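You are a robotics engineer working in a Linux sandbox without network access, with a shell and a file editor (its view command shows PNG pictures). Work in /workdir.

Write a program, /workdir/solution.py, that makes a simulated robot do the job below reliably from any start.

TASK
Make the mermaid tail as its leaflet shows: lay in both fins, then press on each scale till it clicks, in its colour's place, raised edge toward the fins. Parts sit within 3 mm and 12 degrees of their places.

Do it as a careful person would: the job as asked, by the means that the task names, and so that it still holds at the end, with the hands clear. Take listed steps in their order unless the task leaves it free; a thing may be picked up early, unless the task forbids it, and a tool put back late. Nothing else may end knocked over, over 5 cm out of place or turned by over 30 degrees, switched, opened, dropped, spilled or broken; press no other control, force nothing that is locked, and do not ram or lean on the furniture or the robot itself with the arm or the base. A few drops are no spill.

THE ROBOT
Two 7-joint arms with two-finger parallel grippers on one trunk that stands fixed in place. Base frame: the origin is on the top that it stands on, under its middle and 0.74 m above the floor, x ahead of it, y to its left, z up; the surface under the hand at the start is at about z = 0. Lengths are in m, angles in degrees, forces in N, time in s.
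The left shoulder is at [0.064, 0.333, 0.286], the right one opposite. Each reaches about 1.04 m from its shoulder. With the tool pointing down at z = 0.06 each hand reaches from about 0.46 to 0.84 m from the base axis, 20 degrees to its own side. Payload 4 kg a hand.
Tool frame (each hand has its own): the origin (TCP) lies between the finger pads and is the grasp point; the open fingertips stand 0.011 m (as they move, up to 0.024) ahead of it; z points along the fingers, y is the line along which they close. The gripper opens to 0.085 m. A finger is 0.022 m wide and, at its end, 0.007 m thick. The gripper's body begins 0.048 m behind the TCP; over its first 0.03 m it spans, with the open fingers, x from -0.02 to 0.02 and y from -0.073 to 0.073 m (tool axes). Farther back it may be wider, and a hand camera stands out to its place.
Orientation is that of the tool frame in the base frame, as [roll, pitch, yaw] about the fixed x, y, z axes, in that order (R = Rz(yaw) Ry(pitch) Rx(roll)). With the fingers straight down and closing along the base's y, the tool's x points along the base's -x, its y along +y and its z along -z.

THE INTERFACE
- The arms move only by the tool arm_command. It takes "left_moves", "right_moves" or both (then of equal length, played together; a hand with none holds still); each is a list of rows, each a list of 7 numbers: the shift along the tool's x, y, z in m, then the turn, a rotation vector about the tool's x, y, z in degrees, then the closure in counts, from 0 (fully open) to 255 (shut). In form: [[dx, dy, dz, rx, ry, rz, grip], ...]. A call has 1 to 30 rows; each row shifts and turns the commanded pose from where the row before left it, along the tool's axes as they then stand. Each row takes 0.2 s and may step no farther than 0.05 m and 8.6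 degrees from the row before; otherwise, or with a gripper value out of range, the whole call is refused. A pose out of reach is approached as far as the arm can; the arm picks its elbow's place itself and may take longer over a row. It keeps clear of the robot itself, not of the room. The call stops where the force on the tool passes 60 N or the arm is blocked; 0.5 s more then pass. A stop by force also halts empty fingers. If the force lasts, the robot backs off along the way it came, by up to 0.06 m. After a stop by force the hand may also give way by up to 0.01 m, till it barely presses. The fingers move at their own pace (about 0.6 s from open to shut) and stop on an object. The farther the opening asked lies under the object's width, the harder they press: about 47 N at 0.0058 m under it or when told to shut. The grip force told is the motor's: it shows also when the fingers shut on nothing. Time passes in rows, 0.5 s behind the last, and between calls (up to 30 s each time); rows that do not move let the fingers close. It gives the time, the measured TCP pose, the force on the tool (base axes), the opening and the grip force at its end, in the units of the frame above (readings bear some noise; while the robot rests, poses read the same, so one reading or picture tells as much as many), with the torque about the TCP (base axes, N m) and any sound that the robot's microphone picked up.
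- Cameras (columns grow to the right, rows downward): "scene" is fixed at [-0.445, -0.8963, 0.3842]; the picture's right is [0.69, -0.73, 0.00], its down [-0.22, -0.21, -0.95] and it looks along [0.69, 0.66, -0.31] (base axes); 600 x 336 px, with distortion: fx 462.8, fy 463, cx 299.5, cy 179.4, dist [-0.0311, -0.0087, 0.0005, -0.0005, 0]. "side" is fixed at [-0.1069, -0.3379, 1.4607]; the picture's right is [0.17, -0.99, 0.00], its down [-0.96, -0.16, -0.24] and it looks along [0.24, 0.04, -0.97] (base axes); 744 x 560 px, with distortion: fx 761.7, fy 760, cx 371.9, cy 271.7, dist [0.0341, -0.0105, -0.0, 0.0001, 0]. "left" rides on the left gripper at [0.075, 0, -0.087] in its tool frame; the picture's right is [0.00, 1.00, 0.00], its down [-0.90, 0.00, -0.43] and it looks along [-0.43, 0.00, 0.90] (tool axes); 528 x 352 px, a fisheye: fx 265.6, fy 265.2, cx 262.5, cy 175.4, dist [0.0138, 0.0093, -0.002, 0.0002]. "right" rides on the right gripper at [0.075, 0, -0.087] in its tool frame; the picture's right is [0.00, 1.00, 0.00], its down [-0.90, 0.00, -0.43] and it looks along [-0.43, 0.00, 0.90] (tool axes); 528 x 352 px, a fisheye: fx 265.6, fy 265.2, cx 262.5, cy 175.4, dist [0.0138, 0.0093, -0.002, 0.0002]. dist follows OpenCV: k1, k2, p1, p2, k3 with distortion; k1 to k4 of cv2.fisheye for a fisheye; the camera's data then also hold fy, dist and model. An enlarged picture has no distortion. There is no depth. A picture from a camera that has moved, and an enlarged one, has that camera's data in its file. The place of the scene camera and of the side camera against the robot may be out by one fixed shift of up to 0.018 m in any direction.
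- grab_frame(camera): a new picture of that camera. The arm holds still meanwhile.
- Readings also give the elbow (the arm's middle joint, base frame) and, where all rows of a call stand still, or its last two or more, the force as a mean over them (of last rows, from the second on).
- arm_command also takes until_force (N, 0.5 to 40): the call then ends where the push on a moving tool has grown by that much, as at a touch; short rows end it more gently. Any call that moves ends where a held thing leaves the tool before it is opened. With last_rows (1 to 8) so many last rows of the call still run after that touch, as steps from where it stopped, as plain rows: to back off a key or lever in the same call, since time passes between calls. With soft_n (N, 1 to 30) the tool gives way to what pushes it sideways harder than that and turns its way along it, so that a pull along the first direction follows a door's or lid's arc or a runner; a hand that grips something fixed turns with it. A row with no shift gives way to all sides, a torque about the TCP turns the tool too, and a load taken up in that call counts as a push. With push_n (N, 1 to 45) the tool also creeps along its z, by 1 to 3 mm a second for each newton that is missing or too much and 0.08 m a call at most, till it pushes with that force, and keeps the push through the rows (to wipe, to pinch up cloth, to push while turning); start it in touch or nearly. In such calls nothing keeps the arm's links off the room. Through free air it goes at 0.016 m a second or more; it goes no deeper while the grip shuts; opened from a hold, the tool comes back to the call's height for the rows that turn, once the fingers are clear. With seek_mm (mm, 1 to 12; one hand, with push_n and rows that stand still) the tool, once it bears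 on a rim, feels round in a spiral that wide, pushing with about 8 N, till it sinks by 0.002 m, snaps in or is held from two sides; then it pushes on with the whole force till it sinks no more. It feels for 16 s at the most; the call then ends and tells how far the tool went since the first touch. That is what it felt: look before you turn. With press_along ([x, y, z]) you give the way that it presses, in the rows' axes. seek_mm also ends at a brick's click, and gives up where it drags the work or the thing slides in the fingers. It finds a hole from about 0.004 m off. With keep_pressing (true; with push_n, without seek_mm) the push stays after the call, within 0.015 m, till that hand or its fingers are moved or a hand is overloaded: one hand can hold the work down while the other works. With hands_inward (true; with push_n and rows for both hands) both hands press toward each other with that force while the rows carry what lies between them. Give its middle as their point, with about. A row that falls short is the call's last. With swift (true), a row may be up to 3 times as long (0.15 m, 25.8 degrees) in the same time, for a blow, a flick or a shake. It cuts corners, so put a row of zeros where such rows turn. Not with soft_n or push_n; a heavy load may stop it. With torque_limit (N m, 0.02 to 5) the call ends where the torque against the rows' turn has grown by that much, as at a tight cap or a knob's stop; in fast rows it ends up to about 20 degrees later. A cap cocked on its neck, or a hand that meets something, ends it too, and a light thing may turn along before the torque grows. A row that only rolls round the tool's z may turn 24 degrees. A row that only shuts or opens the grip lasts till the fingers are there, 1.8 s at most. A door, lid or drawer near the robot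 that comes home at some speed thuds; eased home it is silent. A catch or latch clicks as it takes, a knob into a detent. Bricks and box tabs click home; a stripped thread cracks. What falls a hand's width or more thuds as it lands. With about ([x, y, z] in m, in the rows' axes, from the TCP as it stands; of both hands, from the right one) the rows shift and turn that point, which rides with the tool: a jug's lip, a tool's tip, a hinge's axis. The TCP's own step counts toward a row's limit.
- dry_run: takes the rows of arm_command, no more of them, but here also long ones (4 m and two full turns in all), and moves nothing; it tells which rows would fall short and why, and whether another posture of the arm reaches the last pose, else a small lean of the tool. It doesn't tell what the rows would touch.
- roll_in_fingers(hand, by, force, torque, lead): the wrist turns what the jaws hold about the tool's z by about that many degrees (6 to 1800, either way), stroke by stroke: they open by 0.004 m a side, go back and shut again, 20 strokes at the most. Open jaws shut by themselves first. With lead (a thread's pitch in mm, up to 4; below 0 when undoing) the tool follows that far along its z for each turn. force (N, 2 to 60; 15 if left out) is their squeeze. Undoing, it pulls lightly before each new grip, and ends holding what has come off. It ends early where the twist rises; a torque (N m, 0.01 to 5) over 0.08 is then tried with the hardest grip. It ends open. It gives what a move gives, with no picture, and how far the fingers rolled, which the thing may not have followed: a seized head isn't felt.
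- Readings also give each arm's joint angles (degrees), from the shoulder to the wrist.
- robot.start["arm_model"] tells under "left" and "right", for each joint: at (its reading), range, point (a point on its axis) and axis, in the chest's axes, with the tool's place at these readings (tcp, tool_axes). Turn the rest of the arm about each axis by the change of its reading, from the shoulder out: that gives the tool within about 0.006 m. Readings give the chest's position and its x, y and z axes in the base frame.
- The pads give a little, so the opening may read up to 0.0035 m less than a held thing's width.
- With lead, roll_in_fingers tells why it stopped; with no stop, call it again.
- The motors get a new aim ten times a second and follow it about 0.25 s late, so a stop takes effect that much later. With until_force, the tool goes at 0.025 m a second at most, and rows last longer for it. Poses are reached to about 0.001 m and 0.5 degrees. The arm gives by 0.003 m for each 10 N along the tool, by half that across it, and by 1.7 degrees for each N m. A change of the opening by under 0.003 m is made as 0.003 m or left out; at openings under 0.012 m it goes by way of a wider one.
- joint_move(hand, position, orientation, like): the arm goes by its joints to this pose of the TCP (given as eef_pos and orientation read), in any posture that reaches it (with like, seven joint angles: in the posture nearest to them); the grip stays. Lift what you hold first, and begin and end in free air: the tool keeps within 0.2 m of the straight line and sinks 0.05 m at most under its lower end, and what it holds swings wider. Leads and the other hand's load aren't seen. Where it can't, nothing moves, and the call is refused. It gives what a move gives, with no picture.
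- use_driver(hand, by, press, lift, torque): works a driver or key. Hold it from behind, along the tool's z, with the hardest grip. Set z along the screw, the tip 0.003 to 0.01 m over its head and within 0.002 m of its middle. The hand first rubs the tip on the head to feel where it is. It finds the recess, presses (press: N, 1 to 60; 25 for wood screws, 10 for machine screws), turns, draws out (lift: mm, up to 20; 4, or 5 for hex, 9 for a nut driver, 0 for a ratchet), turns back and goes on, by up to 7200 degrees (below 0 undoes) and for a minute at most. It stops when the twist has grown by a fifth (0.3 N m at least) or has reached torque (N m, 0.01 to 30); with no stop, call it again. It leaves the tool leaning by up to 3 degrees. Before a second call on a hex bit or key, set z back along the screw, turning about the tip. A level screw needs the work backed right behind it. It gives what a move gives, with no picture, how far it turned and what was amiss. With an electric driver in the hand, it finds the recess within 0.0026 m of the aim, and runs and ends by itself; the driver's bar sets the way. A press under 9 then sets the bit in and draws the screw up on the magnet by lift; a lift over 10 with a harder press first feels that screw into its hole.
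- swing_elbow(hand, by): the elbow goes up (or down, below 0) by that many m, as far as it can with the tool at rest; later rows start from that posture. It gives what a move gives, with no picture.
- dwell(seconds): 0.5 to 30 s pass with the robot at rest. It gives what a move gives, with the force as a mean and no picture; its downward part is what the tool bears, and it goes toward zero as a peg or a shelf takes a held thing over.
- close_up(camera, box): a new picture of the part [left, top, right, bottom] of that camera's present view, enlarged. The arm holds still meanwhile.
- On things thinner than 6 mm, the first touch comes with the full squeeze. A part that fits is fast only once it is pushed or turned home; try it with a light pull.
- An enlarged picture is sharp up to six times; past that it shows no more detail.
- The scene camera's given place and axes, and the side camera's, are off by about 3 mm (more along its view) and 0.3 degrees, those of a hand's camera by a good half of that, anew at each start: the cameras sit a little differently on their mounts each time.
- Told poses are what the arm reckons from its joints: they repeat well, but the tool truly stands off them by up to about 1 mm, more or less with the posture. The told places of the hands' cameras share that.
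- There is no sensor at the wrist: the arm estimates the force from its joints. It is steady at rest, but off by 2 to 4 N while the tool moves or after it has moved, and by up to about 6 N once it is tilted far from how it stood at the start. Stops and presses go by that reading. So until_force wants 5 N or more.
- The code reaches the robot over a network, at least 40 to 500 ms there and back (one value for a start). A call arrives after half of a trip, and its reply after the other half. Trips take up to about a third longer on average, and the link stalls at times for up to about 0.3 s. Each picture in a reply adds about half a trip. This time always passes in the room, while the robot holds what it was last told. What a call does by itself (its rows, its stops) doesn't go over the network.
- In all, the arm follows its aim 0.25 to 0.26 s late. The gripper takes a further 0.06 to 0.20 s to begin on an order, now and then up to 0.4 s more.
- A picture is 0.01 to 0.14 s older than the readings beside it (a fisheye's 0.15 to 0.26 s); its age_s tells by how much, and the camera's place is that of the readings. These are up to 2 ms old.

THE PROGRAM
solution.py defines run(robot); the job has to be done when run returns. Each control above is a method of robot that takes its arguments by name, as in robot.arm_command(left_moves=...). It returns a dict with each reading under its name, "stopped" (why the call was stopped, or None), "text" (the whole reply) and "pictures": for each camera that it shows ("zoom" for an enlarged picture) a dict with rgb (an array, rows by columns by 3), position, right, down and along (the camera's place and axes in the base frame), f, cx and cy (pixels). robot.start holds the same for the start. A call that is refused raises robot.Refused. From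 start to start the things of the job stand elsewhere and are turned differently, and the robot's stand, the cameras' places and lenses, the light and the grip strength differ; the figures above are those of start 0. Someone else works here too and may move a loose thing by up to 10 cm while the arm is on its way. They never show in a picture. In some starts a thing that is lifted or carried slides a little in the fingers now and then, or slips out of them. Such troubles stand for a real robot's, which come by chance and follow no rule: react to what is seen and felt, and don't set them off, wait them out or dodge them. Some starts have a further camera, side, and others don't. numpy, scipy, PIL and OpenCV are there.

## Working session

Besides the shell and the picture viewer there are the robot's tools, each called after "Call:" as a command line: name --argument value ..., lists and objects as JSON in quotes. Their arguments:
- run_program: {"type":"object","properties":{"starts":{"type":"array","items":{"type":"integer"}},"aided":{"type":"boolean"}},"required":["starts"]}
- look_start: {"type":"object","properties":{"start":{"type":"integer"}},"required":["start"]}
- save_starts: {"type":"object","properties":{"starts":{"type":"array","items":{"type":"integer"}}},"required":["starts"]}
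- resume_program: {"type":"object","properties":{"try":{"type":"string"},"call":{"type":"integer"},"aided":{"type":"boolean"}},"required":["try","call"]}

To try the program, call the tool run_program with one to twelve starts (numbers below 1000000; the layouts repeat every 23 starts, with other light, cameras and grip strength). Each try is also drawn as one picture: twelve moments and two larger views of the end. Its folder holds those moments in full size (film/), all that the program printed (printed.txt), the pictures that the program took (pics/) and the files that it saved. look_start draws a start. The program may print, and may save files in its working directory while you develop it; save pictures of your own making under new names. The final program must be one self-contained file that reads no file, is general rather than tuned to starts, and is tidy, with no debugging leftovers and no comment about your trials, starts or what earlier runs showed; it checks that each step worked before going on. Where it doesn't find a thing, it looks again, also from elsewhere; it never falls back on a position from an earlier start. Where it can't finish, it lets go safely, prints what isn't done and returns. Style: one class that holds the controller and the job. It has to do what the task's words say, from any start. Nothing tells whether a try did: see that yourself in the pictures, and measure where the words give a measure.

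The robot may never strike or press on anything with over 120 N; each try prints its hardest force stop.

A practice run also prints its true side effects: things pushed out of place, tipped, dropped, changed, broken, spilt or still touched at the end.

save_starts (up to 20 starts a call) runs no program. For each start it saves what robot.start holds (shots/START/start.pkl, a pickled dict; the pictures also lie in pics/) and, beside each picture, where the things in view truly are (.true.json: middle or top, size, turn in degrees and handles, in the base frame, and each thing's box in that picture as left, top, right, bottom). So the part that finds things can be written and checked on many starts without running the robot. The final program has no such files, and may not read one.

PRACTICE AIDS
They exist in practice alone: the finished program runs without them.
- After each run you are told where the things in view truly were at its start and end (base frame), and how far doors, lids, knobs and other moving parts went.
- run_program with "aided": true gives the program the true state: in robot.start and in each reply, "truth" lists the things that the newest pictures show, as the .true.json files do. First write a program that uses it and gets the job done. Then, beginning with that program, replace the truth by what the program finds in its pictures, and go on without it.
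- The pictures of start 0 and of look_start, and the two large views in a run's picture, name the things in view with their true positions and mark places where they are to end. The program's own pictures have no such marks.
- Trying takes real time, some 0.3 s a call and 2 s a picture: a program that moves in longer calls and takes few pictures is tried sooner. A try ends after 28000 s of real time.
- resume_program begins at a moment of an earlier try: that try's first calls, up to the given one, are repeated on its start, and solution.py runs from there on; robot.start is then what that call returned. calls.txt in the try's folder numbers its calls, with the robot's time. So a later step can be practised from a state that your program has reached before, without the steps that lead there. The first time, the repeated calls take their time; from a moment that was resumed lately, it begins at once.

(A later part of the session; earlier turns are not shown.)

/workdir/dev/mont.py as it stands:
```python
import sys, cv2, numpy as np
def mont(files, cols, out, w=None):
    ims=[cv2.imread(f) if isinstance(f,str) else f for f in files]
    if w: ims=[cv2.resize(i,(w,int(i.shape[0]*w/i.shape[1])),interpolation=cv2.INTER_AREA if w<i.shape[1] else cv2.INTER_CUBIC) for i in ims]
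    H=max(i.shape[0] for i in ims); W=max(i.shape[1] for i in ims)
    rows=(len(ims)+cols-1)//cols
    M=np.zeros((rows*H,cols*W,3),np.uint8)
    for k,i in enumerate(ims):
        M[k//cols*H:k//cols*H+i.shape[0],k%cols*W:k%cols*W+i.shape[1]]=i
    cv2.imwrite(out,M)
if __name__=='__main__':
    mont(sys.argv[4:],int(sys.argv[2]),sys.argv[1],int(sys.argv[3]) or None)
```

```bash
cd /workdir && sed -n 400,512p src/5_job.py
```

```text
                costs[hand][i] += self.tightness(tools[i], grasps.width[i], obstacles)
        return costs

    def resting_places(self, shape, onward):
        """Free spots on the table for a part, and the cost of taking it on from each with the `onward` costs."""
        clutter = np.r_[self.clutter()[::3], self.landmarks("left"), self.landmarks("right")]
        clutter = clutter[clutter[:, 2] < 0.12].astype(np.float32)
        points = np.array([point for point in CELLS[::5, ::5].reshape(-1, 3)
                           if cv2.pointPolygonTest(self.workspace, tuple(point[:2]), True) > -0.01])
        free = np.array([(apart(clutter, point) - clutter[:, 3]).min() for point in points]) - length(shape.outline).max()
        chosen = []
        for i in np.argsort(-free):
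            if free[i] > 0.006 and len(chosen) < 50 and (apart(points[chosen], points[i]) > 0.045).all():
                chosen.append(i)
        i, yaw = every(np.array(chosen, int), np.arange(0, 360, 30))
        spots = shift(points[i, 0], points[i, 1]) @ turn("z", yaw)
        cost = np.full(len(spots), np.inf)
        for hand in HANDS:
            total = onward[hand] + shape.grasps.cost
            for k in np.argsort(total)[:min(np.isfinite(total).sum(), 6)]:
                cost = np.minimum(cost, total[k] + approaches(self.arms[hand], spots @ shape.rest @ shape.grasps.tools[k])[0])
        posts = np.array([POLE[0, :3], *(arm.shoulder for arm in self.arms.values())])
        cramped = np.maximum(0.2 - apart(points[i, None], posts).min(1), 0)
        tried = sum(apart(points[i], point) < 0.05 for point in self.rested)
        return Record(spots=spots, cost=cost + 5000 * np.maximum(0.035 - free[i], 0) + 2000 * cramped + 60 * tried)

    def choose_rest(self, hand, grasp, width, rests, part, budget=np.inf):
        """The best pose in which a hand can put a part down, held by this grasp, and its stance's cost; or None."""
        for price, stance in SHAPES[part.kind].stances:
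            tool = stance @ grasp
            if price >= budget or angle_between(tool[:3, 2], -UP) > MOST_SLANT or self.gap(tool, width, NOTHING) < LEAST_GAP:
                continue
            tools = rests.spots @ tool
            cost = rests.cost + approaches(self.arms[hand], tools)[0] + 100 * apart(origin(tools), origin(part.pose))
            for i in np.argsort(cost)[:min(np.isfinite(cost).sum(), 12)]:
                if self.gap(tools[i], width, self.obstacles(hand, origin(tools[i]), part)) > LEAST_GAP:
                    return Record(pose=rests.spots[i] @ stance, cost=price)
        return None

    def plan(self, parts, placing, direct):
        """The easiest way to take one of the parts, to its place if `direct` allows, else to a resting place."""
        options, obstacles, rests, best = [], {}, None, Record(cost=np.inf)
        for n, part in enumerate(parts):
            grasps = SHAPES[part.kind].grasps
            tools = part.pose @ grasps.tools
            bother = 150 * (1 - part.score) + sum(50 + 200 * np.abs(tools[:, :3, 1] @ tool[:3, 1]) ** 4
                                                  for tool in self.mishaps if apart(origin(tool), origin(part.pose)) < 0.04)
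            for hand in HANDS:
                cost, joints = approaches(self.arms[hand], tools)
                onward = np.minimum(placing[hand], RELAY_COST) if direct else RELAY_COST
                cost = cost + grasps.cost + bother + onward + 25 * (hand in self.parked)
                options += [(cost[i], n, hand, i, joints[i]) for i in np.flatnonzero(np.isfinite(cost))]
        for cost, n, hand, i, joints in sorted(options, key=lambda option: option[0]):
            if cost >= best.cost:
                break
            part, shape = parts[n], SHAPES[parts[n].kind]
            grasp, width = shape.grasps.tools[i], shape.grasps.width[i]
            if (n, hand) not in obstacles:
                obstacles[n, hand] = self.obstacles(hand, origin(part.pose), part)
            cost += self.tightness(part.pose @ grasp, width, obstacles[n, hand])
            straight = direct and placing[hand][i] < RELAY_COST
            if cost < best.cost and not straight:
                rests = rests or self.resting_places(shape, placing)
                rest = self.choose_rest(hand, grasp, width, rests, part, best.cost - cost)
                cost += rest.cost if rest else np.inf
            if cost < best.cost:
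                best = Record(cost=cost, part=part, hand=hand, grasp=grasp, width=width, joints=joints,
                              direct=straight, placing=placing)
        return best if np.isfinite(best.cost) else None

    def uncovered(self, parts):
        return [part for part in parts if not any(covers(other, part) for other in self.loose)]

    def around(self, point):
        """The loose parts near enough to a point to hinder the fingers there, nearest first."""
        gaps = [apart(solid_of(part), point).min() for part in self.loose]
        return [self.loose[i] for i in np.argsort(gaps) if gaps[i] < 0.05]

    def next_move(self, spot):
        """What to take next for a place: a part for it, or else one that is in the way."""
        goal = self.goal(spot)
        wanted = [part for part in self.loose if part.kind == spot.kind]
        hindering = [part for part in self.loose if covers(Record(kind=spot.kind, pose=shift(z=0.05) @ goal), part)]
        if len(hindering) == 1 and hindering[0].kind == spot.kind:
            if plan := self.plan(hindering, self.placing_costs(spot, hindering[0]), True):
                return plan
        if not hindering:
            placing = self.placing_costs(spot)
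            if plan := self.plan(self.uncovered(wanted), placing, True):
                return plan
            if not np.isfinite(list(placing.values())).any():
                hindering = self.around(origin(goal))
        covering = [other for other in self.loose if any(covers(other, part) for part in hindering or wanted)]
        nearby = [other for part in hindering or wanted for other in self.around(origin(part.pose)) if other is not part]
        for other in self.uncovered(hindering + covering + nearby) + hindering + covering:
            any_grasp = np.where(SHAPES[other.kind].grasps.direct, 0, np.inf)
            if plan := self.plan([other], dict.fromkeys(HANDS, any_grasp), False):
                return plan
        return None

    # ---------------------------------------------------------------------------- Handling

    def holding(self):
        """Whether the fingers still hold the part."""
        if self.held and self.state[self.held.hand + "_width"] < self.held.width - 0.007:
            self.held = None
        return self.held is not None

    def pick(self, plan):
        """Looks at the part once more from above and takes it. Tells whether it is in the fingers."""
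        hand, part = plan.hand, plan.part
        centre = origin(part.pose)
        self.make_way_for(hand)
```

```bash
cd /workdir && cat src/1_poses.py src/2_robot.py src/3_parts.py
```

```text
"""Builds the mermaid tail: lays both fins into the form, then presses on the scales row by row.

Lengths are in metres, angles in degrees, poses are 4 x 4 matrices in the base frame.
"""
import time
from types import SimpleNamespace as Record

import cv2
import numpy as np
from scipy import ndimage
from scipy.optimize import least_squares
from scipy.spatial.transform import Rotation

# ---------------------------------------------------------------------------------------- Poses

inv = np.linalg.inv


def length(vectors):
    return np.linalg.norm(vectors, axis=-1)


def unit(vectors):
    return vectors / (length(vectors)[..., None] + 1e-12)


def turn(axis, degrees):
    """Turns about a coordinate axis."""
    angle = np.radians(np.asarray(degrees, float))
    i, j = {"x": (1, 2), "y": (2, 0), "z": (0, 1)}[axis]
    T = np.tile(np.eye(4), angle.shape + (1, 1))
    T[..., i, i] = T[..., j, j] = np.cos(angle)
    T[..., j, i] = np.sin(angle)
    T[..., i, j] = -np.sin(angle)
    return T


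def shift(x=0.0, y=0.0, z=0.0):
    offset = np.stack(np.broadcast_arrays(x, y, z), -1)
    T = np.tile(np.eye(4), offset.shape[:-1] + (1, 1))
    T[..., :3, 3] = offset
    return T


def pose(axes, origin):
    T = shift(*np.moveaxis(np.asarray(origin, float), -1, 0))
    T[..., :3, :3] = axes
    return T


def nudge(step):
    """The pose change for a shift and a rotation vector (radians), given as six numbers."""
    return pose(Rotation.from_rotvec(step[..., 3:]).as_matrix(), step[..., :3])


def place(T, points):
    return points @ np.swapaxes(T[..., :3, :3], -1, -2) + T[..., None, :3, 3]


def origin(T):
    return T[..., :3, 3]


def heading(T):
    return np.degrees(np.arctan2(T[..., 1, 0], T[..., 0, 0]))


def angle_between(a, b):
    return np.degrees(np.arccos(np.clip((unit(a) * unit(b)).sum(-1), -1, 1)))


def every(*values):
    """All combinations of the values, as one flat array for each."""
    return [grid.ravel() for grid in np.meshgrid(*values, indexing="ij")]


def level(points, z):
    return np.c_[points[:, :2], np.full(len(points), z)]


def balls(centres, radius=0.0):
    """Obstacles are rows of x, y, z and radius."""
    return np.c_[centres, np.full(len(centres), radius)]


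def placed_balls(T, obstacles):
    return np.c_[place(T, obstacles[:, :3]), obstacles[:, 3]]


def apart(a, b):
    """The level distance between points."""
    return length(a[..., :2] - b[..., :2])


UP = np.array([0.0, 0.0, 1.0])
DOWN = turn("y", 180)
NOTHING = np.zeros((0, 4))

# ------------------------------------------------------------------------------------ The robot

HANDS = ("left", "right")
SWIVELS = np.array([0.0, -15, 15, -35, 35])
ARM_RADIUS = 0.055
TRAVEL_HEIGHT = 0.11
MOST_SLANT = 62
GRAZE = 0.0025  # the fingers may brush a flat top, so it counts as this much lower
# The camera pole between the arms, as balls (x, y, z, radius): foot, neck, shaft and bracket.
POLE = np.r_[[[0, 0, 0, 0.053], [0, 0, 0.02, 0.053], [0, 0, 0.06, 0.04]],
             np.linspace([-0.015, 0, 0.13, 0.03], [-0.07, 0, 0.4, 0.03], 8),
             np.c_[tuple(every(np.linspace(-0.04, 0.062, 7), [-0.015, 0.015], [0.1], [0.019]))]]


def arm_geometry(model, chest):
    """The arm's links when it stands straight up, unwound from the told model."""
    T, points, signs = np.eye(4), [], []
    for point, axis, angle in zip(np.array(model["point"]), np.array(model["axis"]), model["at"]):
        points.append(place(T, point)[0])
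        signs.append(np.sign((T[:3, :3] @ axis).sum()))
        back = Rotation.from_rotvec(-unit(axis) * angle, degrees=True).as_matrix()
        T = T @ pose(back, point - back @ point)
    tcp = place(T, np.array(model["tcp"]))[0]
    shoulder = np.array([*points[0][:2], points[1][2]])
    return Record(shoulder=shoulder + chest, signs=np.array(signs), range=np.array(model["range"]),
                  offset=points[2][1] - shoulder[1], jog=points[5][1] - points[2][1],
                  upper=points[3][2] - points[1][2], fore=points[5][2] - points[3][2], hand=tcp[2] - points[5][2])


def forward(arm, joints):
    """Elbow, wrist and tool pose at these joint angles."""
    a = np.moveaxis(joints * arm.signs, -1, 0)
    elbow = (shift(*arm.shoulder) @ turn("z", a[0]) @ turn("y", a[1]) @ shift(y=arm.offset) @ turn("z", a[2])
             @ shift(0, arm.jog, arm.upper) @ turn("y", a[3]))
    wrist = elbow @ shift(z=arm.fore) @ turn("z", a[4]) @ turn("y", a[5])
    return origin(elbow), origin(wrist), wrist @ turn("z", a[6] + 180) @ shift(z=arm.hand)


def postures(arm, tools):
    """Elbow-up joint angles for each tool pose and each swivel of the upper arm; NaN where there are none."""
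    to = (origin(tools) - tools[..., :3, 2] * arm.hand - arm.shoulder)[..., None, :]
    a3 = np.radians(SWIVELS) + 0 * to[..., 0]
    c3, s3 = np.cos(a3), np.sin(a3)
    rest = arm.offset ** 2 + arm.jog ** 2 + arm.upper ** 2 + arm.fore ** 2 + 2 * arm.offset * arm.jog * c3
    by_cos, by_sin = 2 * arm.upper * arm.fore, 2 * arm.offset * arm.fore * s3
    with np.errstate(invalid="ignore"):
        a4 = np.arctan2(by_sin, by_cos) + np.arccos(((to ** 2).sum(-1) - rest) / np.hypot(by_cos, by_sin))
        ux = c3 * arm.fore * np.sin(a4) - s3 * arm.jog
        uy = s3 * arm.fore * np.sin(a4) + c3 * arm.jog + arm.offset
        uz = arm.upper + arm.fore * np.cos(a4)
        a2 = np.arccos(to[..., 2] / np.hypot(ux, uz)) - np.arctan2(ux, uz)
    a1 = np.arctan2(to[..., 1], to[..., 0]) - np.arctan2(uy, np.cos(a2) * ux + np.sin(a2) * uz)
    a1, a2, a3, a4 = np.degrees([a1, a2, a3, a4])
    forearm = turn("z", a1) @ turn("y", a2) @ turn("z", a3) @ turn("y", a4)
    M = np.swapaxes(forearm[..., :3, :3], -1, -2) @ tools[..., None, :3, :3]
    a5, a6, a7 = np.degrees([np.arctan2(M[..., 1, 2], M[..., 0, 2]), np.arccos(np.clip(M[..., 2, 2], -1, 1)),
                             np.arctan2(-M[..., 2, 1], M[..., 2, 0])])
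    return (np.stack([a1, a2, a3, a4, a5, a6, a7], -1) * arm.signs + 180) % 360 - 180


def strain(arm, joints):
    """How awkward postures are: near a stop, a stretched elbow, a straight wrist or the pole; infinite beyond."""
    outward = joints[..., 0] * arm.signs[0] * np.sign(arm.shoulder[1])
    room = np.minimum(joints - arm.range[:, 0], arm.range[:, 1] - joints).min(-1)
    room = np.min([room, np.abs(joints[..., 3]) - 15, np.abs(joints[..., 5]) - 8, 125 - outward, 103 + outward], 0)
    return np.where(room > 2.5, 3 * np.maximum(15 - room, 0) + 0.4 * np.abs(joints[..., 2]), np.inf)


def backed_off(tools):
    """The tool poses drawn back along the fingers up to the height for travel."""
    rise = np.maximum(TRAVEL_HEIGHT - tools[..., 2, 3], 0.04)
    return tools @ shift(z=-rise / np.maximum(-tools[..., 2, 2], 0.3))


def approaches(arm, tools):
    """For each tool pose, the cost of coming down to it and the joint angles to begin from."""
    low, high = postures(arm, tools), postures(arm, backed_off(tools))
    slant = angle_between(tools[:, :3, 2], -UP)[:, None]
    cost = (strain(arm, low) + strain(arm, high)) / 2 + np.maximum(slant - 20, 0)
    cost = np.where((np.abs(low - high).max(-1) < 60) & (slant < MOST_SLANT), cost, np.inf)
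    return cost.min(1), high[np.arange(len(tools)), cost.argmin(1)]


def arm_balls(arm, joints):
    """Balls that cover an arm from its foot to its gripper's body."""
    elbow, wrist, tool = forward(arm, joints)
    knots = [arm.shoulder * [1, 1, 0], arm.shoulder, elbow, wrist, place(tool, -0.12 * UP)[0]]
    return balls(np.concatenate([np.linspace(a, b, 12) for a, b in zip(knots, knots[1:])]), ARM_RADIUS)


def fingertip(width):
    """How far the fingertips stand ahead of the TCP at this opening."""
    return np.sqrt(0.0571 ** 2 - (width / 2 - 0.0055) ** 2) - 0.032


def hand_boxes(width):
    """Lower and upper corners of boxes that cover the half of a hand toward its +y, in the tool frame."""
    tip, gap = fingertip(width), width / 2
    return np.array([[[-0.011, gap, tip - 0.04], [0.011, gap + 0.0068, tip]],
                     [[-0.011, gap, tip - 0.04], [0.011, gap + 0.0135, tip - 0.0065]],
                     [[-0.02, gap, -0.09], [0.02, gap + 0.032, tip - 0.036]],
                     [[-0.02, -0.01, -0.09], [0.02, 0.05, -0.048]],
                     [[-0.055, -0.01, -0.17], [0.1, 0.05, -0.08]],
                     [[-0.047, -0.01, -0.3], [0.047, 0.047, -0.17]]])


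def box_corners(boxes):
    return boxes[:, np.array(every([0, 1], [0, 1], [0, 1])).T, [0, 1, 2]]


def clearance(tools, width, obstacles):
    """The least gap between the hand at each tool pose and the table or the balls."""
    boxes = hand_boxes(width)
    corners = box_corners(boxes).reshape(-1, 3)
    gaps = place(tools, np.r_[corners, corners * [1, -1, 1]])[..., 2].min(-1) + GRAZE
    points = place(inv(tools), obstacles[:, :3]).astype(np.float32)
    points[..., 1] = np.abs(points[..., 1])
    for low, high in boxes.astype(np.float32):
        outside = np.maximum(low - points, points - high)
        distance = length(np.maximum(outside, 0)) + np.minimum(outside.max(-1), 0) - obstacles[:, 3]
        gaps = np.minimum(gaps, distance.min(-1, initial=np.inf))
    return gaps

# ------------------------------------------------------------------------------------ The things

# The leaflet's rows of scales, from the fins on.
PATTERN = [["purple"],
           ["white", "white"],
           ["white", "pink", "white"],
           ["purple", "pink", "pink", "purple"],
           ["pink", "white", "pink"],
           ["purple", "pink", "pink", "purple"]]


def slab(outline, top, bottom, spacing, straight=0.0):
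    """A flat shape: evenly spaced points on the top edge of an anticlockwise outline, their tangents, and its top.

    Sides shorter than `straight` only stand for rounded corners and get no points.
    """
    sides = np.roll(outline, -1, 0) - outline
    ends = np.cumsum(length(sides))
    along = np.arange(spacing / 2, ends[-1], spacing)
    i = np.searchsorted(ends, along)
    rim = outline[i] + sides[i] - unit(sides[i]) * (ends[i] - along)[:, None]
    keep = length(sides[i]) > straight
    grid = np.c_[tuple(every(*map(np.arange, outline.min(0), outline.max(0), [spacing] * 2)))]
    inside = [cv2.pointPolygonTest(outline.astype(np.float32), tuple(point), True) > spacing / 3 for point in grid]
    return Record(outline=outline, top=top, bottom=bottom, rim=level(rim[keep], top), face=level(grid[inside], top),
                  tangents=level(unit(sides[i[keep]]), 0), edge=level(rim, top))


def hull_points(shape, T):
    return place(T, np.r_[level(shape.outline, shape.top), level(shape.outline, shape.bottom)])


def rectangle(x0, x1, y0, y1):
    return np.array([[x0, y0], [x1, y0], [x1, y1], [x0, y1]])


def grasp_set(grips, height, bites, sides):
    """Tool poses in a part's frame that pinch its rim, leaning by various angles about the closing line.

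    A grip is the closing direction, the middle's x, the width, a cost, and whether it serves to put the part in.
    A bite is how far the fingertips reach past the rim's middle; from a shallow one the rim may slip.
    A leaning finger takes the rim with its lower corner. A side is 0 for the top and 180 for the underside.
    """
    leans = [0, -8, 8, -16, 16, -26, 26, -36, 36, -46, 46, -56, 56]
    side, i, flip, lean, bite = every(sides, range(len(grips)), [0, 180], leans, bites)
    closing, x, width, cost, direct = np.array(grips, float)[i].T
    corner = np.minimum(np.abs(lean) * 0.0003, 0.0095 - bite)
    depth = bite + (0.011 - corner) * np.sin(np.radians(np.abs(lean))) / 2
    tools = (turn("x", side) @ shift(x, 0, height) @ turn("z", closing + flip - 90) @ DOWN @ turn("y", lean)
             @ shift(corner * np.sign(lean), 0, bite - fingertip(width)))
    return Record(tools=tools, width=width, direct=(direct > 0) & (np.abs(lean) < 40) & (side == 0),
                  cost=cost + 1.5 * np.abs(lean) + 60000 * np.maximum(max(bites) - depth, 0))


def tilt(degrees, toward):
    return turn("z", toward) @ turn("y", degrees) @ turn("z", -toward)


def scale_shape():
    """A scale's plate, with x toward its round, raised edge; the hub stands under it."""
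    arc = np.radians(np.linspace(-115, 115, 60))
    disc = np.c_[0.003 + 0.022 * np.cos(arc), 0.022 * np.sin(arc)]
    shape = slab(np.r_[disc, [[-0.02495, 0.0069], [-0.02495, -0.0069]]], 0.0025, -0.0025, 0.0037)
    shape.rest, shape.overturned = shift(z=0.0111) @ turn("y", -14), shift(z=0.005) @ turn("x", 180)
    shape.seated, shape.perched = 0.0014, 0.0055  # how far above its place it rests around the peg, and on top of it
    hub = place(inv(shape.rest), level(disc[::6] * 0.25, 0))
    shape.solid = balls(np.r_[shape.face + 0.001 * UP, shape.edge, shape.edge - 0.005 * UP, hub])
    sideways = [(closing, 0.003, 0.0435, 30 + abs(closing - 90), False) for closing in range(60, 121, 15)]
    shape.grasps = grasp_set([(0, 0, 0.05, 0, True)] + sideways, 0, [0.002, 0.003, 0.0042], [0, 180])
    # Ways to put it down, each with its cost. Let go on its rim, it falls over on to its hub.
    shape.stances = [(0, shape.rest), (60, shift(z=0.002) @ shape.rest)]
    for cost, degrees, lift in ((300, 30, 0), (400, 72, 0), (420, 76, 0), (440, 72, 0.006), (460, 76, 0.006)):
        shape.stances += [(cost, shift(z=lift - place(T, shape.solid[:, :3])[:, 2].min()) @ T)
                          for T in tilt(degrees, np.arange(0, 360, 90))]
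    shape.stances.append((900, shape.overturned))
    return shape


def fin_shape():
    """A fin, with x toward its pointed end."""
    arc = np.radians(np.arange(0, 360, 3))
    shape = slab(np.c_[0.0497 * np.cos(arc), 0.023 * np.sin(arc) * (1 - 0.24 * np.cos(arc))], 0.009, 0, 0.0043)
    shape.rest = np.eye(4)
    shape.seated, shape.perched = 0.0002, 0.003  # how far above its place it rests within the ring, and on top of it
    shape.solid = balls(np.r_[shape.face + 0.002 * UP, shape.edge])
    grips = [(90, -0.01, 0.047, 0, True), (90, -0.02, 0.046, 40, True), (90, 0.002, 0.046, 40, True)]
    shape.grasps = grasp_set(grips, 0.006, [0.002], [0])
    shape.stances = [(0, shape.rest), (60, shift(z=0.005))]
    return shape


def form_shape():
    """The form, with x toward the fins, and the places on it in the order in which they are filled."""
    half = np.array([[-162, 89], [-160, 95.5], [-153, 98.5], [-63, 100.2], [-50, 98], [-38, 92], [53, 34], [82, 79],
                     [89.5, 87], [101, 90.8], [149, 97.2], [157, 94.5], [157.8, 86], [128.8, 0]]) / 1000
    shape = slab(np.r_[half, half[-2::-1] * [1, -1]][::-1], 0.014, 0, 0.004, straight=0.02)
    shape.places = [Record(name=f"fin {n}", kind="fin", foot=shift(0.1051, 0.05 * side, shape.top) @ turn("z", 42 * side))
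                    for n, side in ((1, 1), (2, -1))]
    for row, colours in enumerate(PATTERN):
        for n, colour in enumerate(colours):
            foot = shift(0.04 - 0.034 * row, (n - (len(colours) - 1) / 2) * 0.047, shape.top)
            shape.places.append(Record(name=f"{colour} scale {n + 1} of row {row + 1}", kind=colour, foot=foot))
    rings = [place(spot.foot, level(FIN.edge * 1.06, 0.003)) for spot in shape.places[:2]]
    pegs = np.array([origin(spot.foot) + 0.003 * UP for spot in shape.places[2:]])
    shape.solid = np.r_[balls(np.concatenate([shape.face, shape.edge] + rings) - GRAZE * UP), balls(pegs, 0.003)]
    return shape


def board_shape():
    shape = slab(rectangle(-0.104, 0.104, -0.104, 0.104), 0.012, 0, 0.004)
    pins = np.c_[tuple(every([-0.075, 0, 0.075], [-0.075, 0, 0.075], [0.0145]))]
    shape.solid = np.r_[balls(np.r_[shape.face, shape.edge] - GRAZE * UP), balls(pins, 0.003)]
    return shape


def leaflet_shape():
    """The leaning leaflet, from the middle of its lower edge, with x toward its back and the wall behind it."""
    face = place(turn("y", -60), level(np.c_[tuple(every(np.linspace(0, 0.3, 26), np.linspace(-0.21, 0.21, 36)))], 0))
    wall = np.c_[tuple(every([0.25], np.arange(-1, 1, 0.05), np.arange(0, 0.6, 0.05)))]
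    foot = np.c_[tuple(every(np.arange(0, 0.17, 0.015), [-0.21, 0.21], [0]))]
    return Record(solid=np.r_[balls(np.r_[face, foot], 0.006), balls(wall, 0.04)], hull=np.r_[face, foot])


SCALE, FIN = scale_shape(), fin_shape()
FORM, BOARD, LEAFLET = form_shape(), board_shape(), leaflet_shape()
SHAPES = {"fin": FIN, "pink": SCALE, "purple": SCALE, "white": SCALE}
COLOURS = {"fin": "pink", "pink": "pink", "purple": "purple", "white": "pale"}


def foot_of(part):
    """The pose of a part's underside, which is level when it stands as it should."""
    return part.pose @ inv(SHAPES[part.kind].rest)


def solid_of(part):
    return placed_balls(part.pose, SHAPES[part.kind].solid)


def covers(upper, lower):
    """Whether the one part would be caught if the other were lifted straight up."""
    if apart(origin(upper.pose), origin(lower.pose)) > 0.1 or upper is lower:
        return False
    a, b = solid_of(upper)[:, None], solid_of(lower)[None]
    near = apart(a, b) < 0.0025
    return near.sum() > 2 and (a[..., 2] - b[..., 2])[near].mean() > 0
```

```bash
cd /workdir && cat src/4_vision.py; cat dev/debug.py
```

```text
# ------------------------------------------------------------------------------------- Pictures

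# Shades of each material against the table's grey: log red/green, log blue/green, log brightness.
SHADES = {
    "table": [(0, 0, -0.9), (0, 0, -0.6), (0, 0, -0.3), (0, 0, 0)],
    "white": [(0.04, -0.02, 0.36), (0.04, -0.02, 0.6)],
    "pink": [(0.34, 0.09, 0.25), (0.19, 0.05, 0.35), (0.45, 0.12, -0.1), (0.24, 0.07, -0.3)],
    "purple": [(0.33, 0.36, 0.03), (0.17, 0.19, 0.3), (0.45, 0.5, -0.35), (0.58, 0.68, -0.55), (0.2, 0.22, -0.4)],
    "teal": [(-0.13, -0.03, 0.3), (-0.16, -0.04, 0), (-0.3, -0.04, -0.3)],
    "wood": [(0.2, -0.36, 0.2), (0.16, -0.25, 0.3), (0.25, -0.45, -0.3)],
    "other": [(0.85, 0.9, -0.3), (1.2, 1.3, -0.6)],
}
MATERIALS = list(SHADES)
VIEW_ERROR = 0.0003


def tones(rgb):
    red, green, blue = np.moveaxis(np.log(rgb.astype(np.float32) + 6), -1, 0)
    return np.stack([red - green, blue - green, (red + green + blue) / 3], -1)


def project(view, points):
    seen = place(inv(view.camera), points)
    return seen[..., :2] / np.maximum(seen[..., 2:], 1e-3) * view.f + view.centre


def read(layer, pixels):
    """A layer's values at an array of pixel places; NaN outside it."""
    rows = pixels.reshape(len(pixels), -1, 2).astype(np.float32)
    values = cv2.remap(layer, rows, None, cv2.INTER_LINEAR, borderValue=(np.nan,) * 4)
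    return values.reshape(pixels.shape[:-1] + layer.shape[2:])


def paint(view, layer, points, value, margin):
    """Fills the convex hull of the points in a layer of the view, with a margin in pixels."""
    ahead = points[place(inv(view.camera), points)[:, 2] > 0.005]
    if len(ahead) > 2:
        hull = cv2.convexHull(np.clip(project(view, ahead), -2e4, 2e4).astype(np.int32))
        cv2.fillConvexPoly(layer, hull, value)
        cv2.polylines(layer, [hull], True, value, 2 * margin + 1)


def hide(view, points, margin=2):
    paint(view, view.hidden, points, 1, margin)


def classify(view, grey):
    """Gives the view its colour contrasts and, for each material, how likely each pixel shows it."""
    tone = tones(cv2.GaussianBlur(view.rgb, (0, 0), 0.8)) - grey.astype(np.float32)
    neutral = length(tone[..., :2]) < 0.1
    light = np.where(neutral & (view.hidden == 0), tone[..., 2], 0)
    shrink = 15 * view.distance / (0.11 * view.f)
    small = cv2.resize(np.clip(light * 100 + 128, 0, 255).astype(np.uint8), None, fx=shrink, fy=shrink, interpolation=cv2.INTER_AREA)
    glare = (cv2.resize(cv2.medianBlur(small, 15), light.shape[::-1]).astype(np.float32) - 128) / 100
    tone[..., 2] -= glare * neutral
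    weights = np.array([22, 22, 8], np.float32)
    far = np.array([np.min([(((tone - np.float32(shade)) * weights) ** 2).sum(-1) for shade in shades], 0) for shades in SHADES.values()])
    odds = np.exp((far.min(0) - far) / 2)
    view.likely = dict(zip(MATERIALS, odds / odds.sum(0)))
    warmth = np.clip((tone[..., 0] - tone[..., 1] - 0.06) / 0.05, 0, 1)  # white in the shade is a warm grey
    view.likely["pale"] = view.likely["white"] + warmth * view.likely["table"]
    mix = np.array([[1, 1, 1], [5, -5, 0], [0, -5, 5]], np.float32) / 3
    view.contrast = cv2.GaussianBlur(view.rgb.astype(np.float32), (0, 0), 0.5) @ mix.T / np.float32(np.exp(grey[2]))


def layers(view, material):
    """The view's contrasts and how likely it shows the material or a highlight on it."""
    stack = np.dstack([view.contrast, view.likely[material] + view.likely["white"] * (material in ("pink", "purple"))])
    stack[view.hidden > 0] = np.nan
    return stack


def find_edges(shape, poses, view, stack, reach):
    """Searches across each rim point's edge. Gives the directions searched, the offsets found and their strengths.

    Where the shape's side is in sight, its top and bottom edges are matched together.
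    """
    eye = place(inv(poses), origin(view.camera)[None])
    facing, thickness = np.sign(eye[..., 2:]), (shape.top - shape.bottom) * UP
    rim = shape.rim - (facing < 0) * thickness
    across = facing * unit(np.cross(shape.tangents, eye - rim))
    side_seen = (np.cross(shape.tangents, UP) * (eye - rim)).sum(-1, keepdims=True) > 0
    steps = np.arange(-8, 9, dtype=np.float32) / 6
    strength, likely = 0, []
    for points in (rim, rim - facing * side_seen * thickness):
        middle, end = (project(view, place(poses, points + across * k)).astype(np.float32)[..., None, :] for k in (0, reach))
        profile = read(stack, middle + (end - middle) * steps[:, None])
        change = profile[..., 3:-1, :3] - profile[..., 1:-3, :3]
        change = np.sqrt(np.einsum("...k,...k", change, change))
        strength = strength + change / (change + 0.2) / 2
        likely.append(profile[..., 3])
    inside, outside = (likely[0][..., :-4] + likely[0][..., 1:-3]) / 2, (likely[1][..., 4:] + likely[1][..., 3:-1]) / 2
    merit = strength * (0.3 + 0.7 * inside) * (1 - 0.6 * outside) * (1 - 0.25 * steps[2:-2] ** 2)
    seen = np.isfinite(merit[..., 4:9]).all(-1)
    merit = np.nan_to_num(merit)
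    best = merit[..., 1:-1].argmax(-1)[..., None] + 1
    before, peak, after = (np.take_along_axis(merit, best + k, -1)[..., 0] for k in (-1, 0, 1))
    between = np.clip((after - before) / (2 * (2 * peak - before - after).clip(1e-6)), -1, 1)
    offsets = (best[..., 0] - 6 + between) * reach / 6
    return across, offsets, np.where(seen, peak, np.nan)


def fit(shape, poses, views, material, reaches, spread):
    """Fits a shape to its edges in the views from each of the poses.

    `spread` tells how far off the poses may be, in their own axes (three shifts, three turns in radians).
    The result holds for the first view; the arm's errors may shift the others sideways against it.
    """
    stacks, count = [layers(view, material) for view in views], len(views)
    sideways = np.array([view.camera[:3, :2] for view in views])
    prior = 1 / np.r_[spread, [1e-6] * 2, [VIEW_ERROR] * 2 * (count - 1)] ** 2
    drift = np.zeros((len(poses), len(prior)))
    for reach in reaches:
        shifts = np.einsum("vik,pvk->vip", sideways, drift[:, 6:].reshape(-1, count, 2))
        found = [find_edges(shape, shift(*by) @ poses, view, stack, reach) for by, view, stack in zip(shifts, views, stacks)]
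        across, offsets, strength = (np.concatenate(part, 1) for part in zip(*found))
        by_view = (across @ np.swapaxes(poses[:, :3, :3], 1, 2)).reshape(len(poses), count, -1, 3) @ sideways
        by_view = (by_view[:, :, :, None] * np.eye(count)[:, None, :, None]).reshape(len(poses), -1, 2 * count)
        slopes = np.concatenate([across, np.cross(np.tile(shape.rim, (count, 1)), across), by_view], -1)
        trust = np.minimum(np.nan_to_num(strength) / 0.3, 1) ** 2 / (0.3 * reach) ** 2
        misses = offsets
        for tolerance in (1.0, 0.5, 0.25, 0.2):
            weighted = np.swapaxes(slopes, 1, 2) * (trust / (1 + (misses / (tolerance * reach)) ** 2))[:, None]
            step = np.linalg.solve(weighted @ slopes + np.diag(prior), weighted @ offsets[..., None] - (prior * drift)[..., None])
            misses = offsets - (slopes @ step)[..., 0]
        poses, drift = poses @ nudge(step[:, :6, 0]), drift + step[..., 0]
    seen = np.isfinite(strength)
    support = np.minimum(np.nan_to_num(strength) / 0.1, 1) / (1 + (misses / (0.4 * reach)) ** 4)
    return Record(poses=poses, support=support.sum(1) / np.maximum(seen.sum(1), 1), seen=seen.mean(1),
                  across=across, misses=misses, strength=strength)


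def shows(views, material, points):
    """For each view, how likely it shows the material at the points; NaN where it does not see them."""
    return np.array([read(np.where(view.hidden > 0, np.float32(np.nan), view.likely[material]), project(view, points))
                     for view in views])


def mean_seen(values, axis, weights=1.0):
    weights = np.isfinite(values) * weights
    return (np.nan_to_num(values) * weights).sum(axis) / np.maximum(weights.sum(axis), 1e-9)


def inner_points(shape):
    return np.concatenate([shape.rim[::2] * [k, k, 1] for k in (0.85, 0.65, 0.35)])


def judge(kind, poses, views, reaches, spread=(0.02,) * 3 + (0.6,) * 3):
    """Fits a kind of part from each pose. Gives the poses and their scores, best first, without doubles."""
    shape = SHAPES[kind]
    result = fit(shape, poses, views, COLOURS[kind], reaches, spread)
    poses = result.poses
    filled = mean_seen(shows(views, COLOURS[kind], place(poses, inner_points(shape))), (0, 2))
    scores = result.support * np.minimum(filled / 0.8, 1) * np.minimum(0.4 + result.seen, 1) * (result.seen > 0.25)
    scores *= hull_points(shape, poses)[..., 2].min(-1) > -0.004
    marks = place(poses, shape.rim[::10])
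    kept = []
    for i in np.argsort(-scores):
        if not kept or length(marks[kept] - marks[i]).max(-1).min() > 0.004:
            kept.append(i)
    return poses[kept], scores[kept]


def guesses(kind, views, centre, radius, tipped):
    """Poses from which to search for a kind of part, tipped by so much, wherever its colour shows within the radius."""
    blur, least = {0: (3.5, 0.7), 38: (2, 0.6), 75: (1.5, 0.5)}[tipped]
    x, y = np.meshgrid(*[np.arange(-radius - 0.02, radius + 0.02, 0.002)] * 2)
    grid = np.stack([x, y, 0 * x], -1) + centre + 0.008 * (tipped > 45) * UP
    cover = cv2.GaussianBlur(mean_seen(shows(views, COLOURS[kind], grid), 0), (0, 0), blur)
    cover[np.hypot(x, y) > radius] = 0
    seeds = []
    while cover.max() > least and len(seeds) < 25:
        seeds.append(grid.reshape(-1, 3)[cover.argmax()])
        cover[length(grid - seeds[-1]) < (0.016 if kind == "fin" else 0.011)] = 0
    if kind == "fin":
        rests = shift(z=-0.012)[None]
    else:
        rests = tilt(tipped, np.arange(0, 360, 72)) if tipped else turn("y", -14)[None]
    seed, yaw, rest = every(range(len(seeds)), np.arange(0, 360, 36), range(len(rests)))
    return shift(*np.array(seeds)[seed].T) @ turn("z", yaw) @ rests[rest] if seeds else np.zeros((0, 4, 4))


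def hole_contrast(T, views):
    """How much darker than the ring around it the hole in a scale's hub looks, if it lay at this pose."""
    foot, circle = T @ inv(SCALE.rest), turn("z", np.arange(0, 360, 45))[:, :3, 0]
    centres = foot @ shift(*every(*[np.linspace(-0.002, 0.002, 7)] * 2))
    contrasts = []
    for view in views:
        if angle_between(origin(view.camera) - origin(foot), -foot[:3, 2]) < 65:
            hole, ring = (read(view.contrast[..., 0], project(view, place(centres, circle * r))) for r in (0.001, 0.004))
            contrasts.append(np.nan_to_num(1 - hole.mean(1) / (ring.min(1) + 0.01)).max())
    return np.mean(contrasts or 0)


def right_way_up(T, views):
    """A scale's outline is the same from both sides; its hub tells them apart."""
    upright, inverted = sorted([T, T @ turn("x", 180)], key=lambda option: -option[2, 2])
    sunk = (upright @ inv(SCALE.rest))[2, 3] < -0.003
    return inverted if sunk or hole_contrast(inverted, views) > 0.17 else upright


def find_parts(views, centre, radius, expected, fixed):
    """The fins and scales within the radius, but for the fixed ones.

    The clearest is taken first and hidden, so that it does not count against what lies under it.
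    """
    views = [Record(**{**vars(view), "hidden": view.hidden.copy()}) for view in views]
    parts = []
    for tipped, least in ((0, 0.8), (38, 0.68), (75, 0.75)):
        hopes = {}
        for kind in SHAPES:
            poses = guesses(kind, views, centre, radius, tipped)
            if len(poses):
                poses = judge(kind, poses, views, [0.009, 0.007, 0.005])[0]
            poses = np.array([*poses[:20 + len(poses) // 5], *(part.pose for part in expected if part.kind == kind)])
            if len(poses):
                hopes[kind] = judge(kind, poses, views, [0.005, 0.004, 0.003, 0.002])[0][:25]
        while hopes:
            judged = {kind: judge(kind, poses, views, [0.002]) for kind, poses in hopes.items()}
            kind = max(judged, key=lambda name: judged[name][1][0])
            T, score = (values[0] for values in judge(kind, judged[kind][0][:1], views, [0.002, 0.0015]))
            if score < least:
                break
            parts.append(Record(kind=kind, pose=T if kind == "fin" else right_way_up(T, views), score=score))
            for view in views:
                hide(view, hull_points(SHAPES[kind], T))
            hopes = {kind: poses[scores > 0.3] for kind, (poses, scores) in judged.items() if scores[0] > 0.3}
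        for view in views:
            for part in fixed:
                hide(view, hull_points(SHAPES[part.kind], part.pose))
    return [part for part in parts if part.pose[2, 3] < 0.065 and (part.kind != "fin" or part.pose[2, 2] > 0.2)
            and not any(same_place(part, other) for other in fixed)]


def same_place(a, b):
    return a.kind == b.kind and length(origin(a.pose) - origin(b.pose)) < 0.012


CELL = 0.004
CELLS = np.stack(np.meshgrid(np.arange(0, 0.85, CELL), np.arange(-1, 1, CELL), [0.013], indexing="ij"), -1)[:, :, 0]


def from_above(views, material):
    """How likely the material lies at each cell of the table, trusting steep views most."""
    steepness = np.array([unit(origin(view.camera) - CELLS)[..., 2] ** 8 for view in views])
    return mean_seen(shows(views, material, CELLS), 0, steepness)


def table_top(views):
    """Which cells lie on the table: those within the outline of the largest grey area."""
    grey = ndimage.binary_opening(from_above(views, "table") - from_above(views, "pale") > 0.5, np.ones((5, 5)))
    areas, _ = ndimage.label(grey)
    largest = areas == np.bincount(areas[grey], minlength=1).argmax()
    return cv2.fillConvexPoly(np.zeros(grey.shape, np.uint8), cv2.convexHull(cv2.findNonZero(largest.astype(np.uint8))), 1) > 0


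def match(layer, inside, outside, headings):
    """The level pose at which the layer is most present at the inside points and absent at each outside set."""
    middle = int(max(length(points[:, :2]).max() for points in outside) / CELL) + 2
    best = Record(score=-np.inf)
    for angle in headings:
        kernel = np.zeros((2 * middle + 1,) * 2, np.float32)
        for points, weight in [(inside, 1)] + [(points, -1 / len(outside)) for points in outside]:
            np.add.at(kernel, tuple(np.round(place(turn("z", angle), points)[:, :2] / CELL).astype(int).T + middle),
                      weight / len(points))
        scores = cv2.filter2D(layer.astype(np.float32), -1, kernel, borderType=cv2.BORDER_CONSTANT)
        if scores.max() > best.score:
            best = Record(score=scores.max(), pose=shift(*CELLS.reshape(-1, 3)[scores.argmax(), :2]) @ turn("z", angle))
    return best


def locate(shape, material, views, layer, headings):
    """The pose of a large flat thing that lies on the table, or None."""
    outward = np.cross(shape.tangents, UP)
    found = match(layer, shape.face[::3], [shape.rim + outward * 0.012], headings)
    if found.score > 0.45:
        result = fit(shape, found.pose[None], views, material, [0.014, 0.008, 0.005, 0.004], [0.02, 0.02, 1e-5, 1e-5, 1e-5, 0.1])
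        if result.support[0] > 0.5:
            return result.poses[0]
    return None


def locate_leaflet(views):
    """The leaflet's lower edge: a white band of its length, with the table before it and beside it."""
    def band(xs, ys):
        return level(np.c_[tuple(every(xs, ys))], 0)

    along, beside = np.linspace(-0.2, 0.2, 80), [-0.235, -0.225, -0.215, 0.215, 0.225, 0.235]
    found = match(from_above(views, "white"), band([0.004, 0.008, 0.012], along),
                  [band([-0.004, -0.008], along), band([0.004, 0.008, 0.012], beside)], np.arange(-30, 31))
    return found.pose @ shift(0.005) if found.score > 0.25 else None


def calibrate(views, form, mount):
    """Refines the camera's mount on the tool and the form's pose, so that all views agree on the form's outline."""
    told = mount
    for reach in (0.008, 0.004, 0.003):
        sightings = []
        for view in views:
            view.camera = view.tool @ mount
            result = fit(FORM, form[None], [view], "teal", [reach] * 2, [0.004] * 3 + [0.01] * 3)
            good = (np.nan_to_num(result.strength[0]) > 0.1) & (np.abs(result.misses[0]) < 0.4 * reach)
            rim, across, T = FORM.rim[good], result.across[0][good], inv(view.camera) @ result.poses[0]
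            sightings.append((view.tool, rim, across @ T[:3, :3].T, place(T, rim + across * result.misses[0][good, None])))

        def changed(x):
            return form @ shift(x[0], x[1]) @ turn("z", x[2]), mount @ nudge(x[3:])

        def misses(x):
            new_form, new_mount = changed(x)
            edges = [((place(inv(tool @ new_mount) @ new_form, rim) - seen) * across).sum(-1) / 0.003
                     for tool, rim, across, seen in sightings]
            off = inv(told) @ new_mount
            return np.concatenate(edges + [origin(off) / 0.003, Rotation.from_matrix(off[:3, :3]).as_rotvec() / 0.004])

        form, mount = changed(least_squares(misses, np.zeros(9), x_scale="jac").x)
    support = np.mean([len(rim) for _, rim, _, _ in sightings]) / len(FORM.rim)
    return (form, mount) if support > 0.5 else None



# ---- debugging wrapper (development only)
import pickle, functools, traceback, os
np.set_printoptions(precision=1, suppress=True, linewidth=200)
LOG = open('log.txt', 'w'); REC = []; T0 = time.time(); DEPTH = [0]
def log(*a): print(f'{time.time()-T0:5.0f}', ' ' * DEPTH[0], *a, file=LOG, flush=True)
def fp(T): return f"[{T[0,3]*1e3:.1f} {T[1,3]*1e3:.1f} {T[2,3]*1e3:.1f} y{heading(T):.1f} t{angle_between(T[:3,2],UP):.1f}]"
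def fpart(p): return f"{p.kind}{fp(foot_of(p))}{p.score:.2f}"
def fd(T): return f"{origin(T)*1e3} {Rotation.from_matrix(T[:3,:3]).as_rotvec(degrees=True)}"
def world(j): return {k: pickle.loads(pickle.dumps(v)) for k, v in vars(j).items() if k not in ('robot', 'lens', 'state', 'ncall') and not callable(v)} | {'state': {k: v for k, v in j.state.items() if k not in ('pictures', 'text')}}
class Debug(MermaidTail):
    ncall = 0
    def call(self, control, **k):
        try: ok = super().call(control, **k)
        except self.robot.Refused as e:
            log('REFUSED', e, k); raise
        self.ncall += 1
        extra = [l for l in self.state['text'].split('\n') if l and not l.startswith(('t:', 'left_', 'right_', 'chest', 'left joints', 'right joints'))]
        extra = [l.split('; the comm')[0] for l in extra if 'as much as was asked' not in l]
        if extra: log('#', self.ncall, self.state['t'], str(extra)[:200])
        return ok
    def snap(self, hand, point, radius):
        v = super().snap(hand, point, radius); self.ncall += 1
        v.id = len(REC); REC.append(dict(call=self.ncall, rgb=cv2.imencode('.png', v.rgb)[1], hidden=cv2.imencode('.png', v.hidden)[1], point=point, radius=radius, held=self.held and pickle.loads(pickle.dumps(self.held)), **{k: getattr(v, k) for k in ('f', 'centre', 'hand', 'tool', 'camera', 'distance')}))
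        return v
    def travel(self, hand, goal):
        ok = super().travel(hand, goal)
        if not ok: log('TRAVEL FAILED', hand, self.joints(hand), goal)
        elif np.abs(self.joints(hand) - goal).max() > 15: log('odd posture', self.joints(hand), goal)
        return ok
    def find_fixtures(self, views):
        ok = super().find_fixtures(views); log('fixtures', [v.id for v in views], ok and fp(self.form), 'leaflet', fp(self.leaflet), [fp(b) for b in self.boards]); return ok
    def calibrate_cameras(self):
        m = dict(self.mount); super().calibrate_cameras(); log('calibrated', fp(self.form), [fd(inv(m[h]) @ self.mount[h]) for h in HANDS], 'views to', len(REC))
    def take_stock(self, views, centre, radius):
        old = list(self.loose); t = time.time(); STOCK.append(dict(ids=[v.id for v in views], centre=centre, radius=radius, world=world(self)))
        super().take_stock(views, centre, radius)
        log('stock', len(STOCK) - 1, [v.id for v in views], centre * 1e3, f'{time.time()-t:.1f}s', *[fpart(p) for p in self.loose if not any(p is o for o in old)], 'missing', self.missing())
    def next_move(self, spot):
        t = time.time(); WORLDS.append((self.ncall, spot.name, world(self))); p = super().next_move(spot)
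        log('== plan', len(WORLDS) - 1, 'call', self.ncall, spot.name, p and f"{p.hand} {fpart(p.part)} cost {p.cost:.0f} direct {p.direct} closing {heading(p.grasp @ turn('z', 90)):.0f} lean {angle_between(p.grasp[:3,2], -UP):.0f} slant {angle_between((p.part.pose@p.grasp)[:3,2], -UP):.0f}", f'{time.time()-t:.1f}s'); return p
    def pick(self, plan):
        ok = super().pick(plan); log('pick', ok or 'FAILED', self.state[plan.hand + '_width']); return ok
    def measure_hold(self):
        g = self.held.grasp; super().measure_hold(); log('hold', len(REC) - 1, self.held.grasp is not g or 'FAILED', fd(g @ inv(self.held.grasp)))
    def refind_form(self, hand):
        log('REFIND'); super().refind_form(hand)
    def follow_form(self, view, *a):
        ok = super().follow_form(view, *a); log('form', view.id, ok or 'FAILED', fp(self.form)); return ok
    def lower(self, goal):
        h = self.held; d = super().lower(goal); log('lower', f'{d*1e3:.1f}', 'err', (origin(self.tool(h.hand)) - origin(goal @ h.grasp))[:2] * 1e3, 'F', np.array(self.state[h.hand + '_ft_force'])); return d
    def let_go(self, goal):
        kind = self.held.part.kind; super().let_go(goal)
        for p in self.loose:
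            if apart(origin(p.pose), origin(goal)) < 0.02 and p.kind == kind: log('lies', fd(SHAPES[p.kind].rest @ inv(goal) @ foot_of(p)))
    def press(self, spot):
        self.peak = 0; ok = super().press(spot); log('press', ok or 'FAILED', f'{self.peak:.0f} N'); return ok
    def move(self, hand, *legs, **k):
        ok = super().move(hand, *legs, **k); self.peak = max(getattr(self, 'peak', 0), self.state[hand + '_ft_force'][2]); return ok
    def search_near(self, hand, point):
        log('SEARCH NEAR', point * 1e3); super().search_near(hand, point)
    def fill(self, spot):
        if len(self.laid) >= LIMIT: raise RuntimeError('limit')
        super().fill(spot)
_print = print
def print(*a, **k): _print(*a, **k) if k else _print(' '.join(map(str, a))[:700 if a[0] == 'CRASH' else 110])
STOCK = []; WORLDS = []; LIMIT = 99
def run(robot):
    j = Debug(robot)
    try: j.run()
    except Exception: log(traceback.format_exc()); print('CRASH', traceback.format_exc()[-600:])
    pickle.dump(dict(views=REC, stock=STOCK, worlds=WORLDS, end=world(j)), open('rec.pkl', 'wb'))
    print('laid', len(j.laid), f'{time.time()-T0:.0f}s real')
```

```bash
cd /workdir && cat dev/lib.py && cat dev/c3.py && ls runs* -d 2>/dev/null; ls; grep -n "plan .* None" */023_start*/log.txt | head -20
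```

```text
import sys,pickle,glob,warnings
sys.path.insert(0,'/workdir/dev')
exec(''.join(open(f).read() for f in sorted(glob.glob('/workdir/src/[1-5]*.py'))))
from mont import mont
np.set_printoptions(precision=2,suppress=True,linewidth=190)
def fp(T): return f"[{T[0,3]*1e3:.1f} {T[1,3]*1e3:.1f} {T[2,3]*1e3:.1f} y{heading(T):.1f} t{angle_between(T[:3,2],UP):.1f}]"
def fpart(p): return f"{p.kind}{fp(foot_of(p))}{p.score:.2f}"
def fd(T): return f"{origin(T)*1e3} {Rotation.from_matrix(T[:3,:3]).as_rotvec(degrees=True)}"
def load(run): return pickle.load(open(glob.glob(f'/workdir/runs/{run}')[0]+'/rec.pkl','rb'))
def view(d,i,cls=True):
    v=Record(**d['views'][i]); v.rgb=cv2.imdecode(v.rgb,-1); v.hidden=cv2.imdecode(v.hidden,-1); v.id=i
    if cls: classify(v,d['end']['grey'][v.hand])
    return v
def job(w):
    w={'top':np.ones(CELLS.shape[:2],bool),'workspace':w.get('table'),'rested':[],**w}
    j=MermaidTail.__new__(MermaidTail); vars(j).update(pickle.loads(pickle.dumps(w))); return j
COL=dict(table=(90,90,90),white=(255,255,255),pink=(150,120,255),purple=(200,0,150),teal=(200,220,100),wood=(60,160,220),other=(0,0,255))
def labels(view):
    im=sum(view.likely[m][...,None]*np.array(COL[m]) for m in MATERIALS); im[view.hidden>0]*=0.3
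    return im.astype(np.uint8)
def draw(view,items=(),im=None):
    im=view.rgb[:,:,::-1].copy() if im is None else im
    for it in items:
        shape,T,txt=it if isinstance(it,tuple) else (SHAPES[it.kind],it.pose,f"{getattr(it,'score',0):.2f}")
        if (place(inv(view.camera),origin(T))[0,2])<0.02: continue
        uv=project(view,place(T,level(shape.outline,shape.top)))
        cv2.polylines(im,[(np.clip(uv,-3e3,3e3)*16).astype(np.int32)],True,(0,255,0),1,cv2.LINE_AA,4)
        if txt: cv2.putText(im,txt,tuple(int(x) for x in np.clip(project(view,origin(T)[None])[0],-999,999)-[25,0]),0,0.6,(0,0,0),2)
    cv2.putText(im,str(view.id),(5,25),0,0.8,(0,255,255),2)
    return im
def show(ims,cols=4,w=400): mont(ims,cols,'/workdir/dev/m.png',w)
exec(open('/workdir/dev/lib.py').read())
for r,k in [('16',16),('16',23),('17',18),('19',20),('21',21),('7',23),('8',6),('8',7)]:
    d=load('023_start'+r); n,name,w=d['worlds'][k]; j=job(w); kind=name.split()[0]
    j.laid=[s for s in FORM.places if any(s.name==x.name for x in j.laid)]
    nxt=d['worlds'][k+1][2]
    print(r,k,name,'missing',j.missing(),[fpart(p) for p in j.loose if p.kind==kind],'\n     next',[fpart(p) for p in nxt['loose'] if p.kind==kind])
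runs
__pycache__
dev
make.sh
pics
runs
shots
solution.py
src
src_020
src_023
start0
runs/023_start16/log.txt:179: 1125  == plan 16 call 643 white scale 2 of row 5 None 2.0s
runs/023_start16/log.txt:248: 1619  == plan 23 call 903 purple scale 4 of row 6 None 1.6s
runs/023_start17/log.txt:197: 1506  == plan 18 call 714 white scale 2 of row 5 None 4.7s
runs/023_start19/log.txt:220: 1524  == plan 20 call 801 pink scale 2 of row 6 None 5.3s
runs/023_start21/log.txt:238: 1570  == plan 21 call 837 pink scale 3 of row 6 None 6.6s
runs/023_start7/log.txt:254: 1957  == plan 23 call 917 purple scale 4 of row 6 None 8.2s
runs/023_start8/log.txt:64:  488  == plan 6 call 286 purple scale 1 of row 1 None 3.4s
runs/023_start8/log.txt:80:  669  == plan 7 call 397 purple scale 1 of row 1 None 3.1s
```

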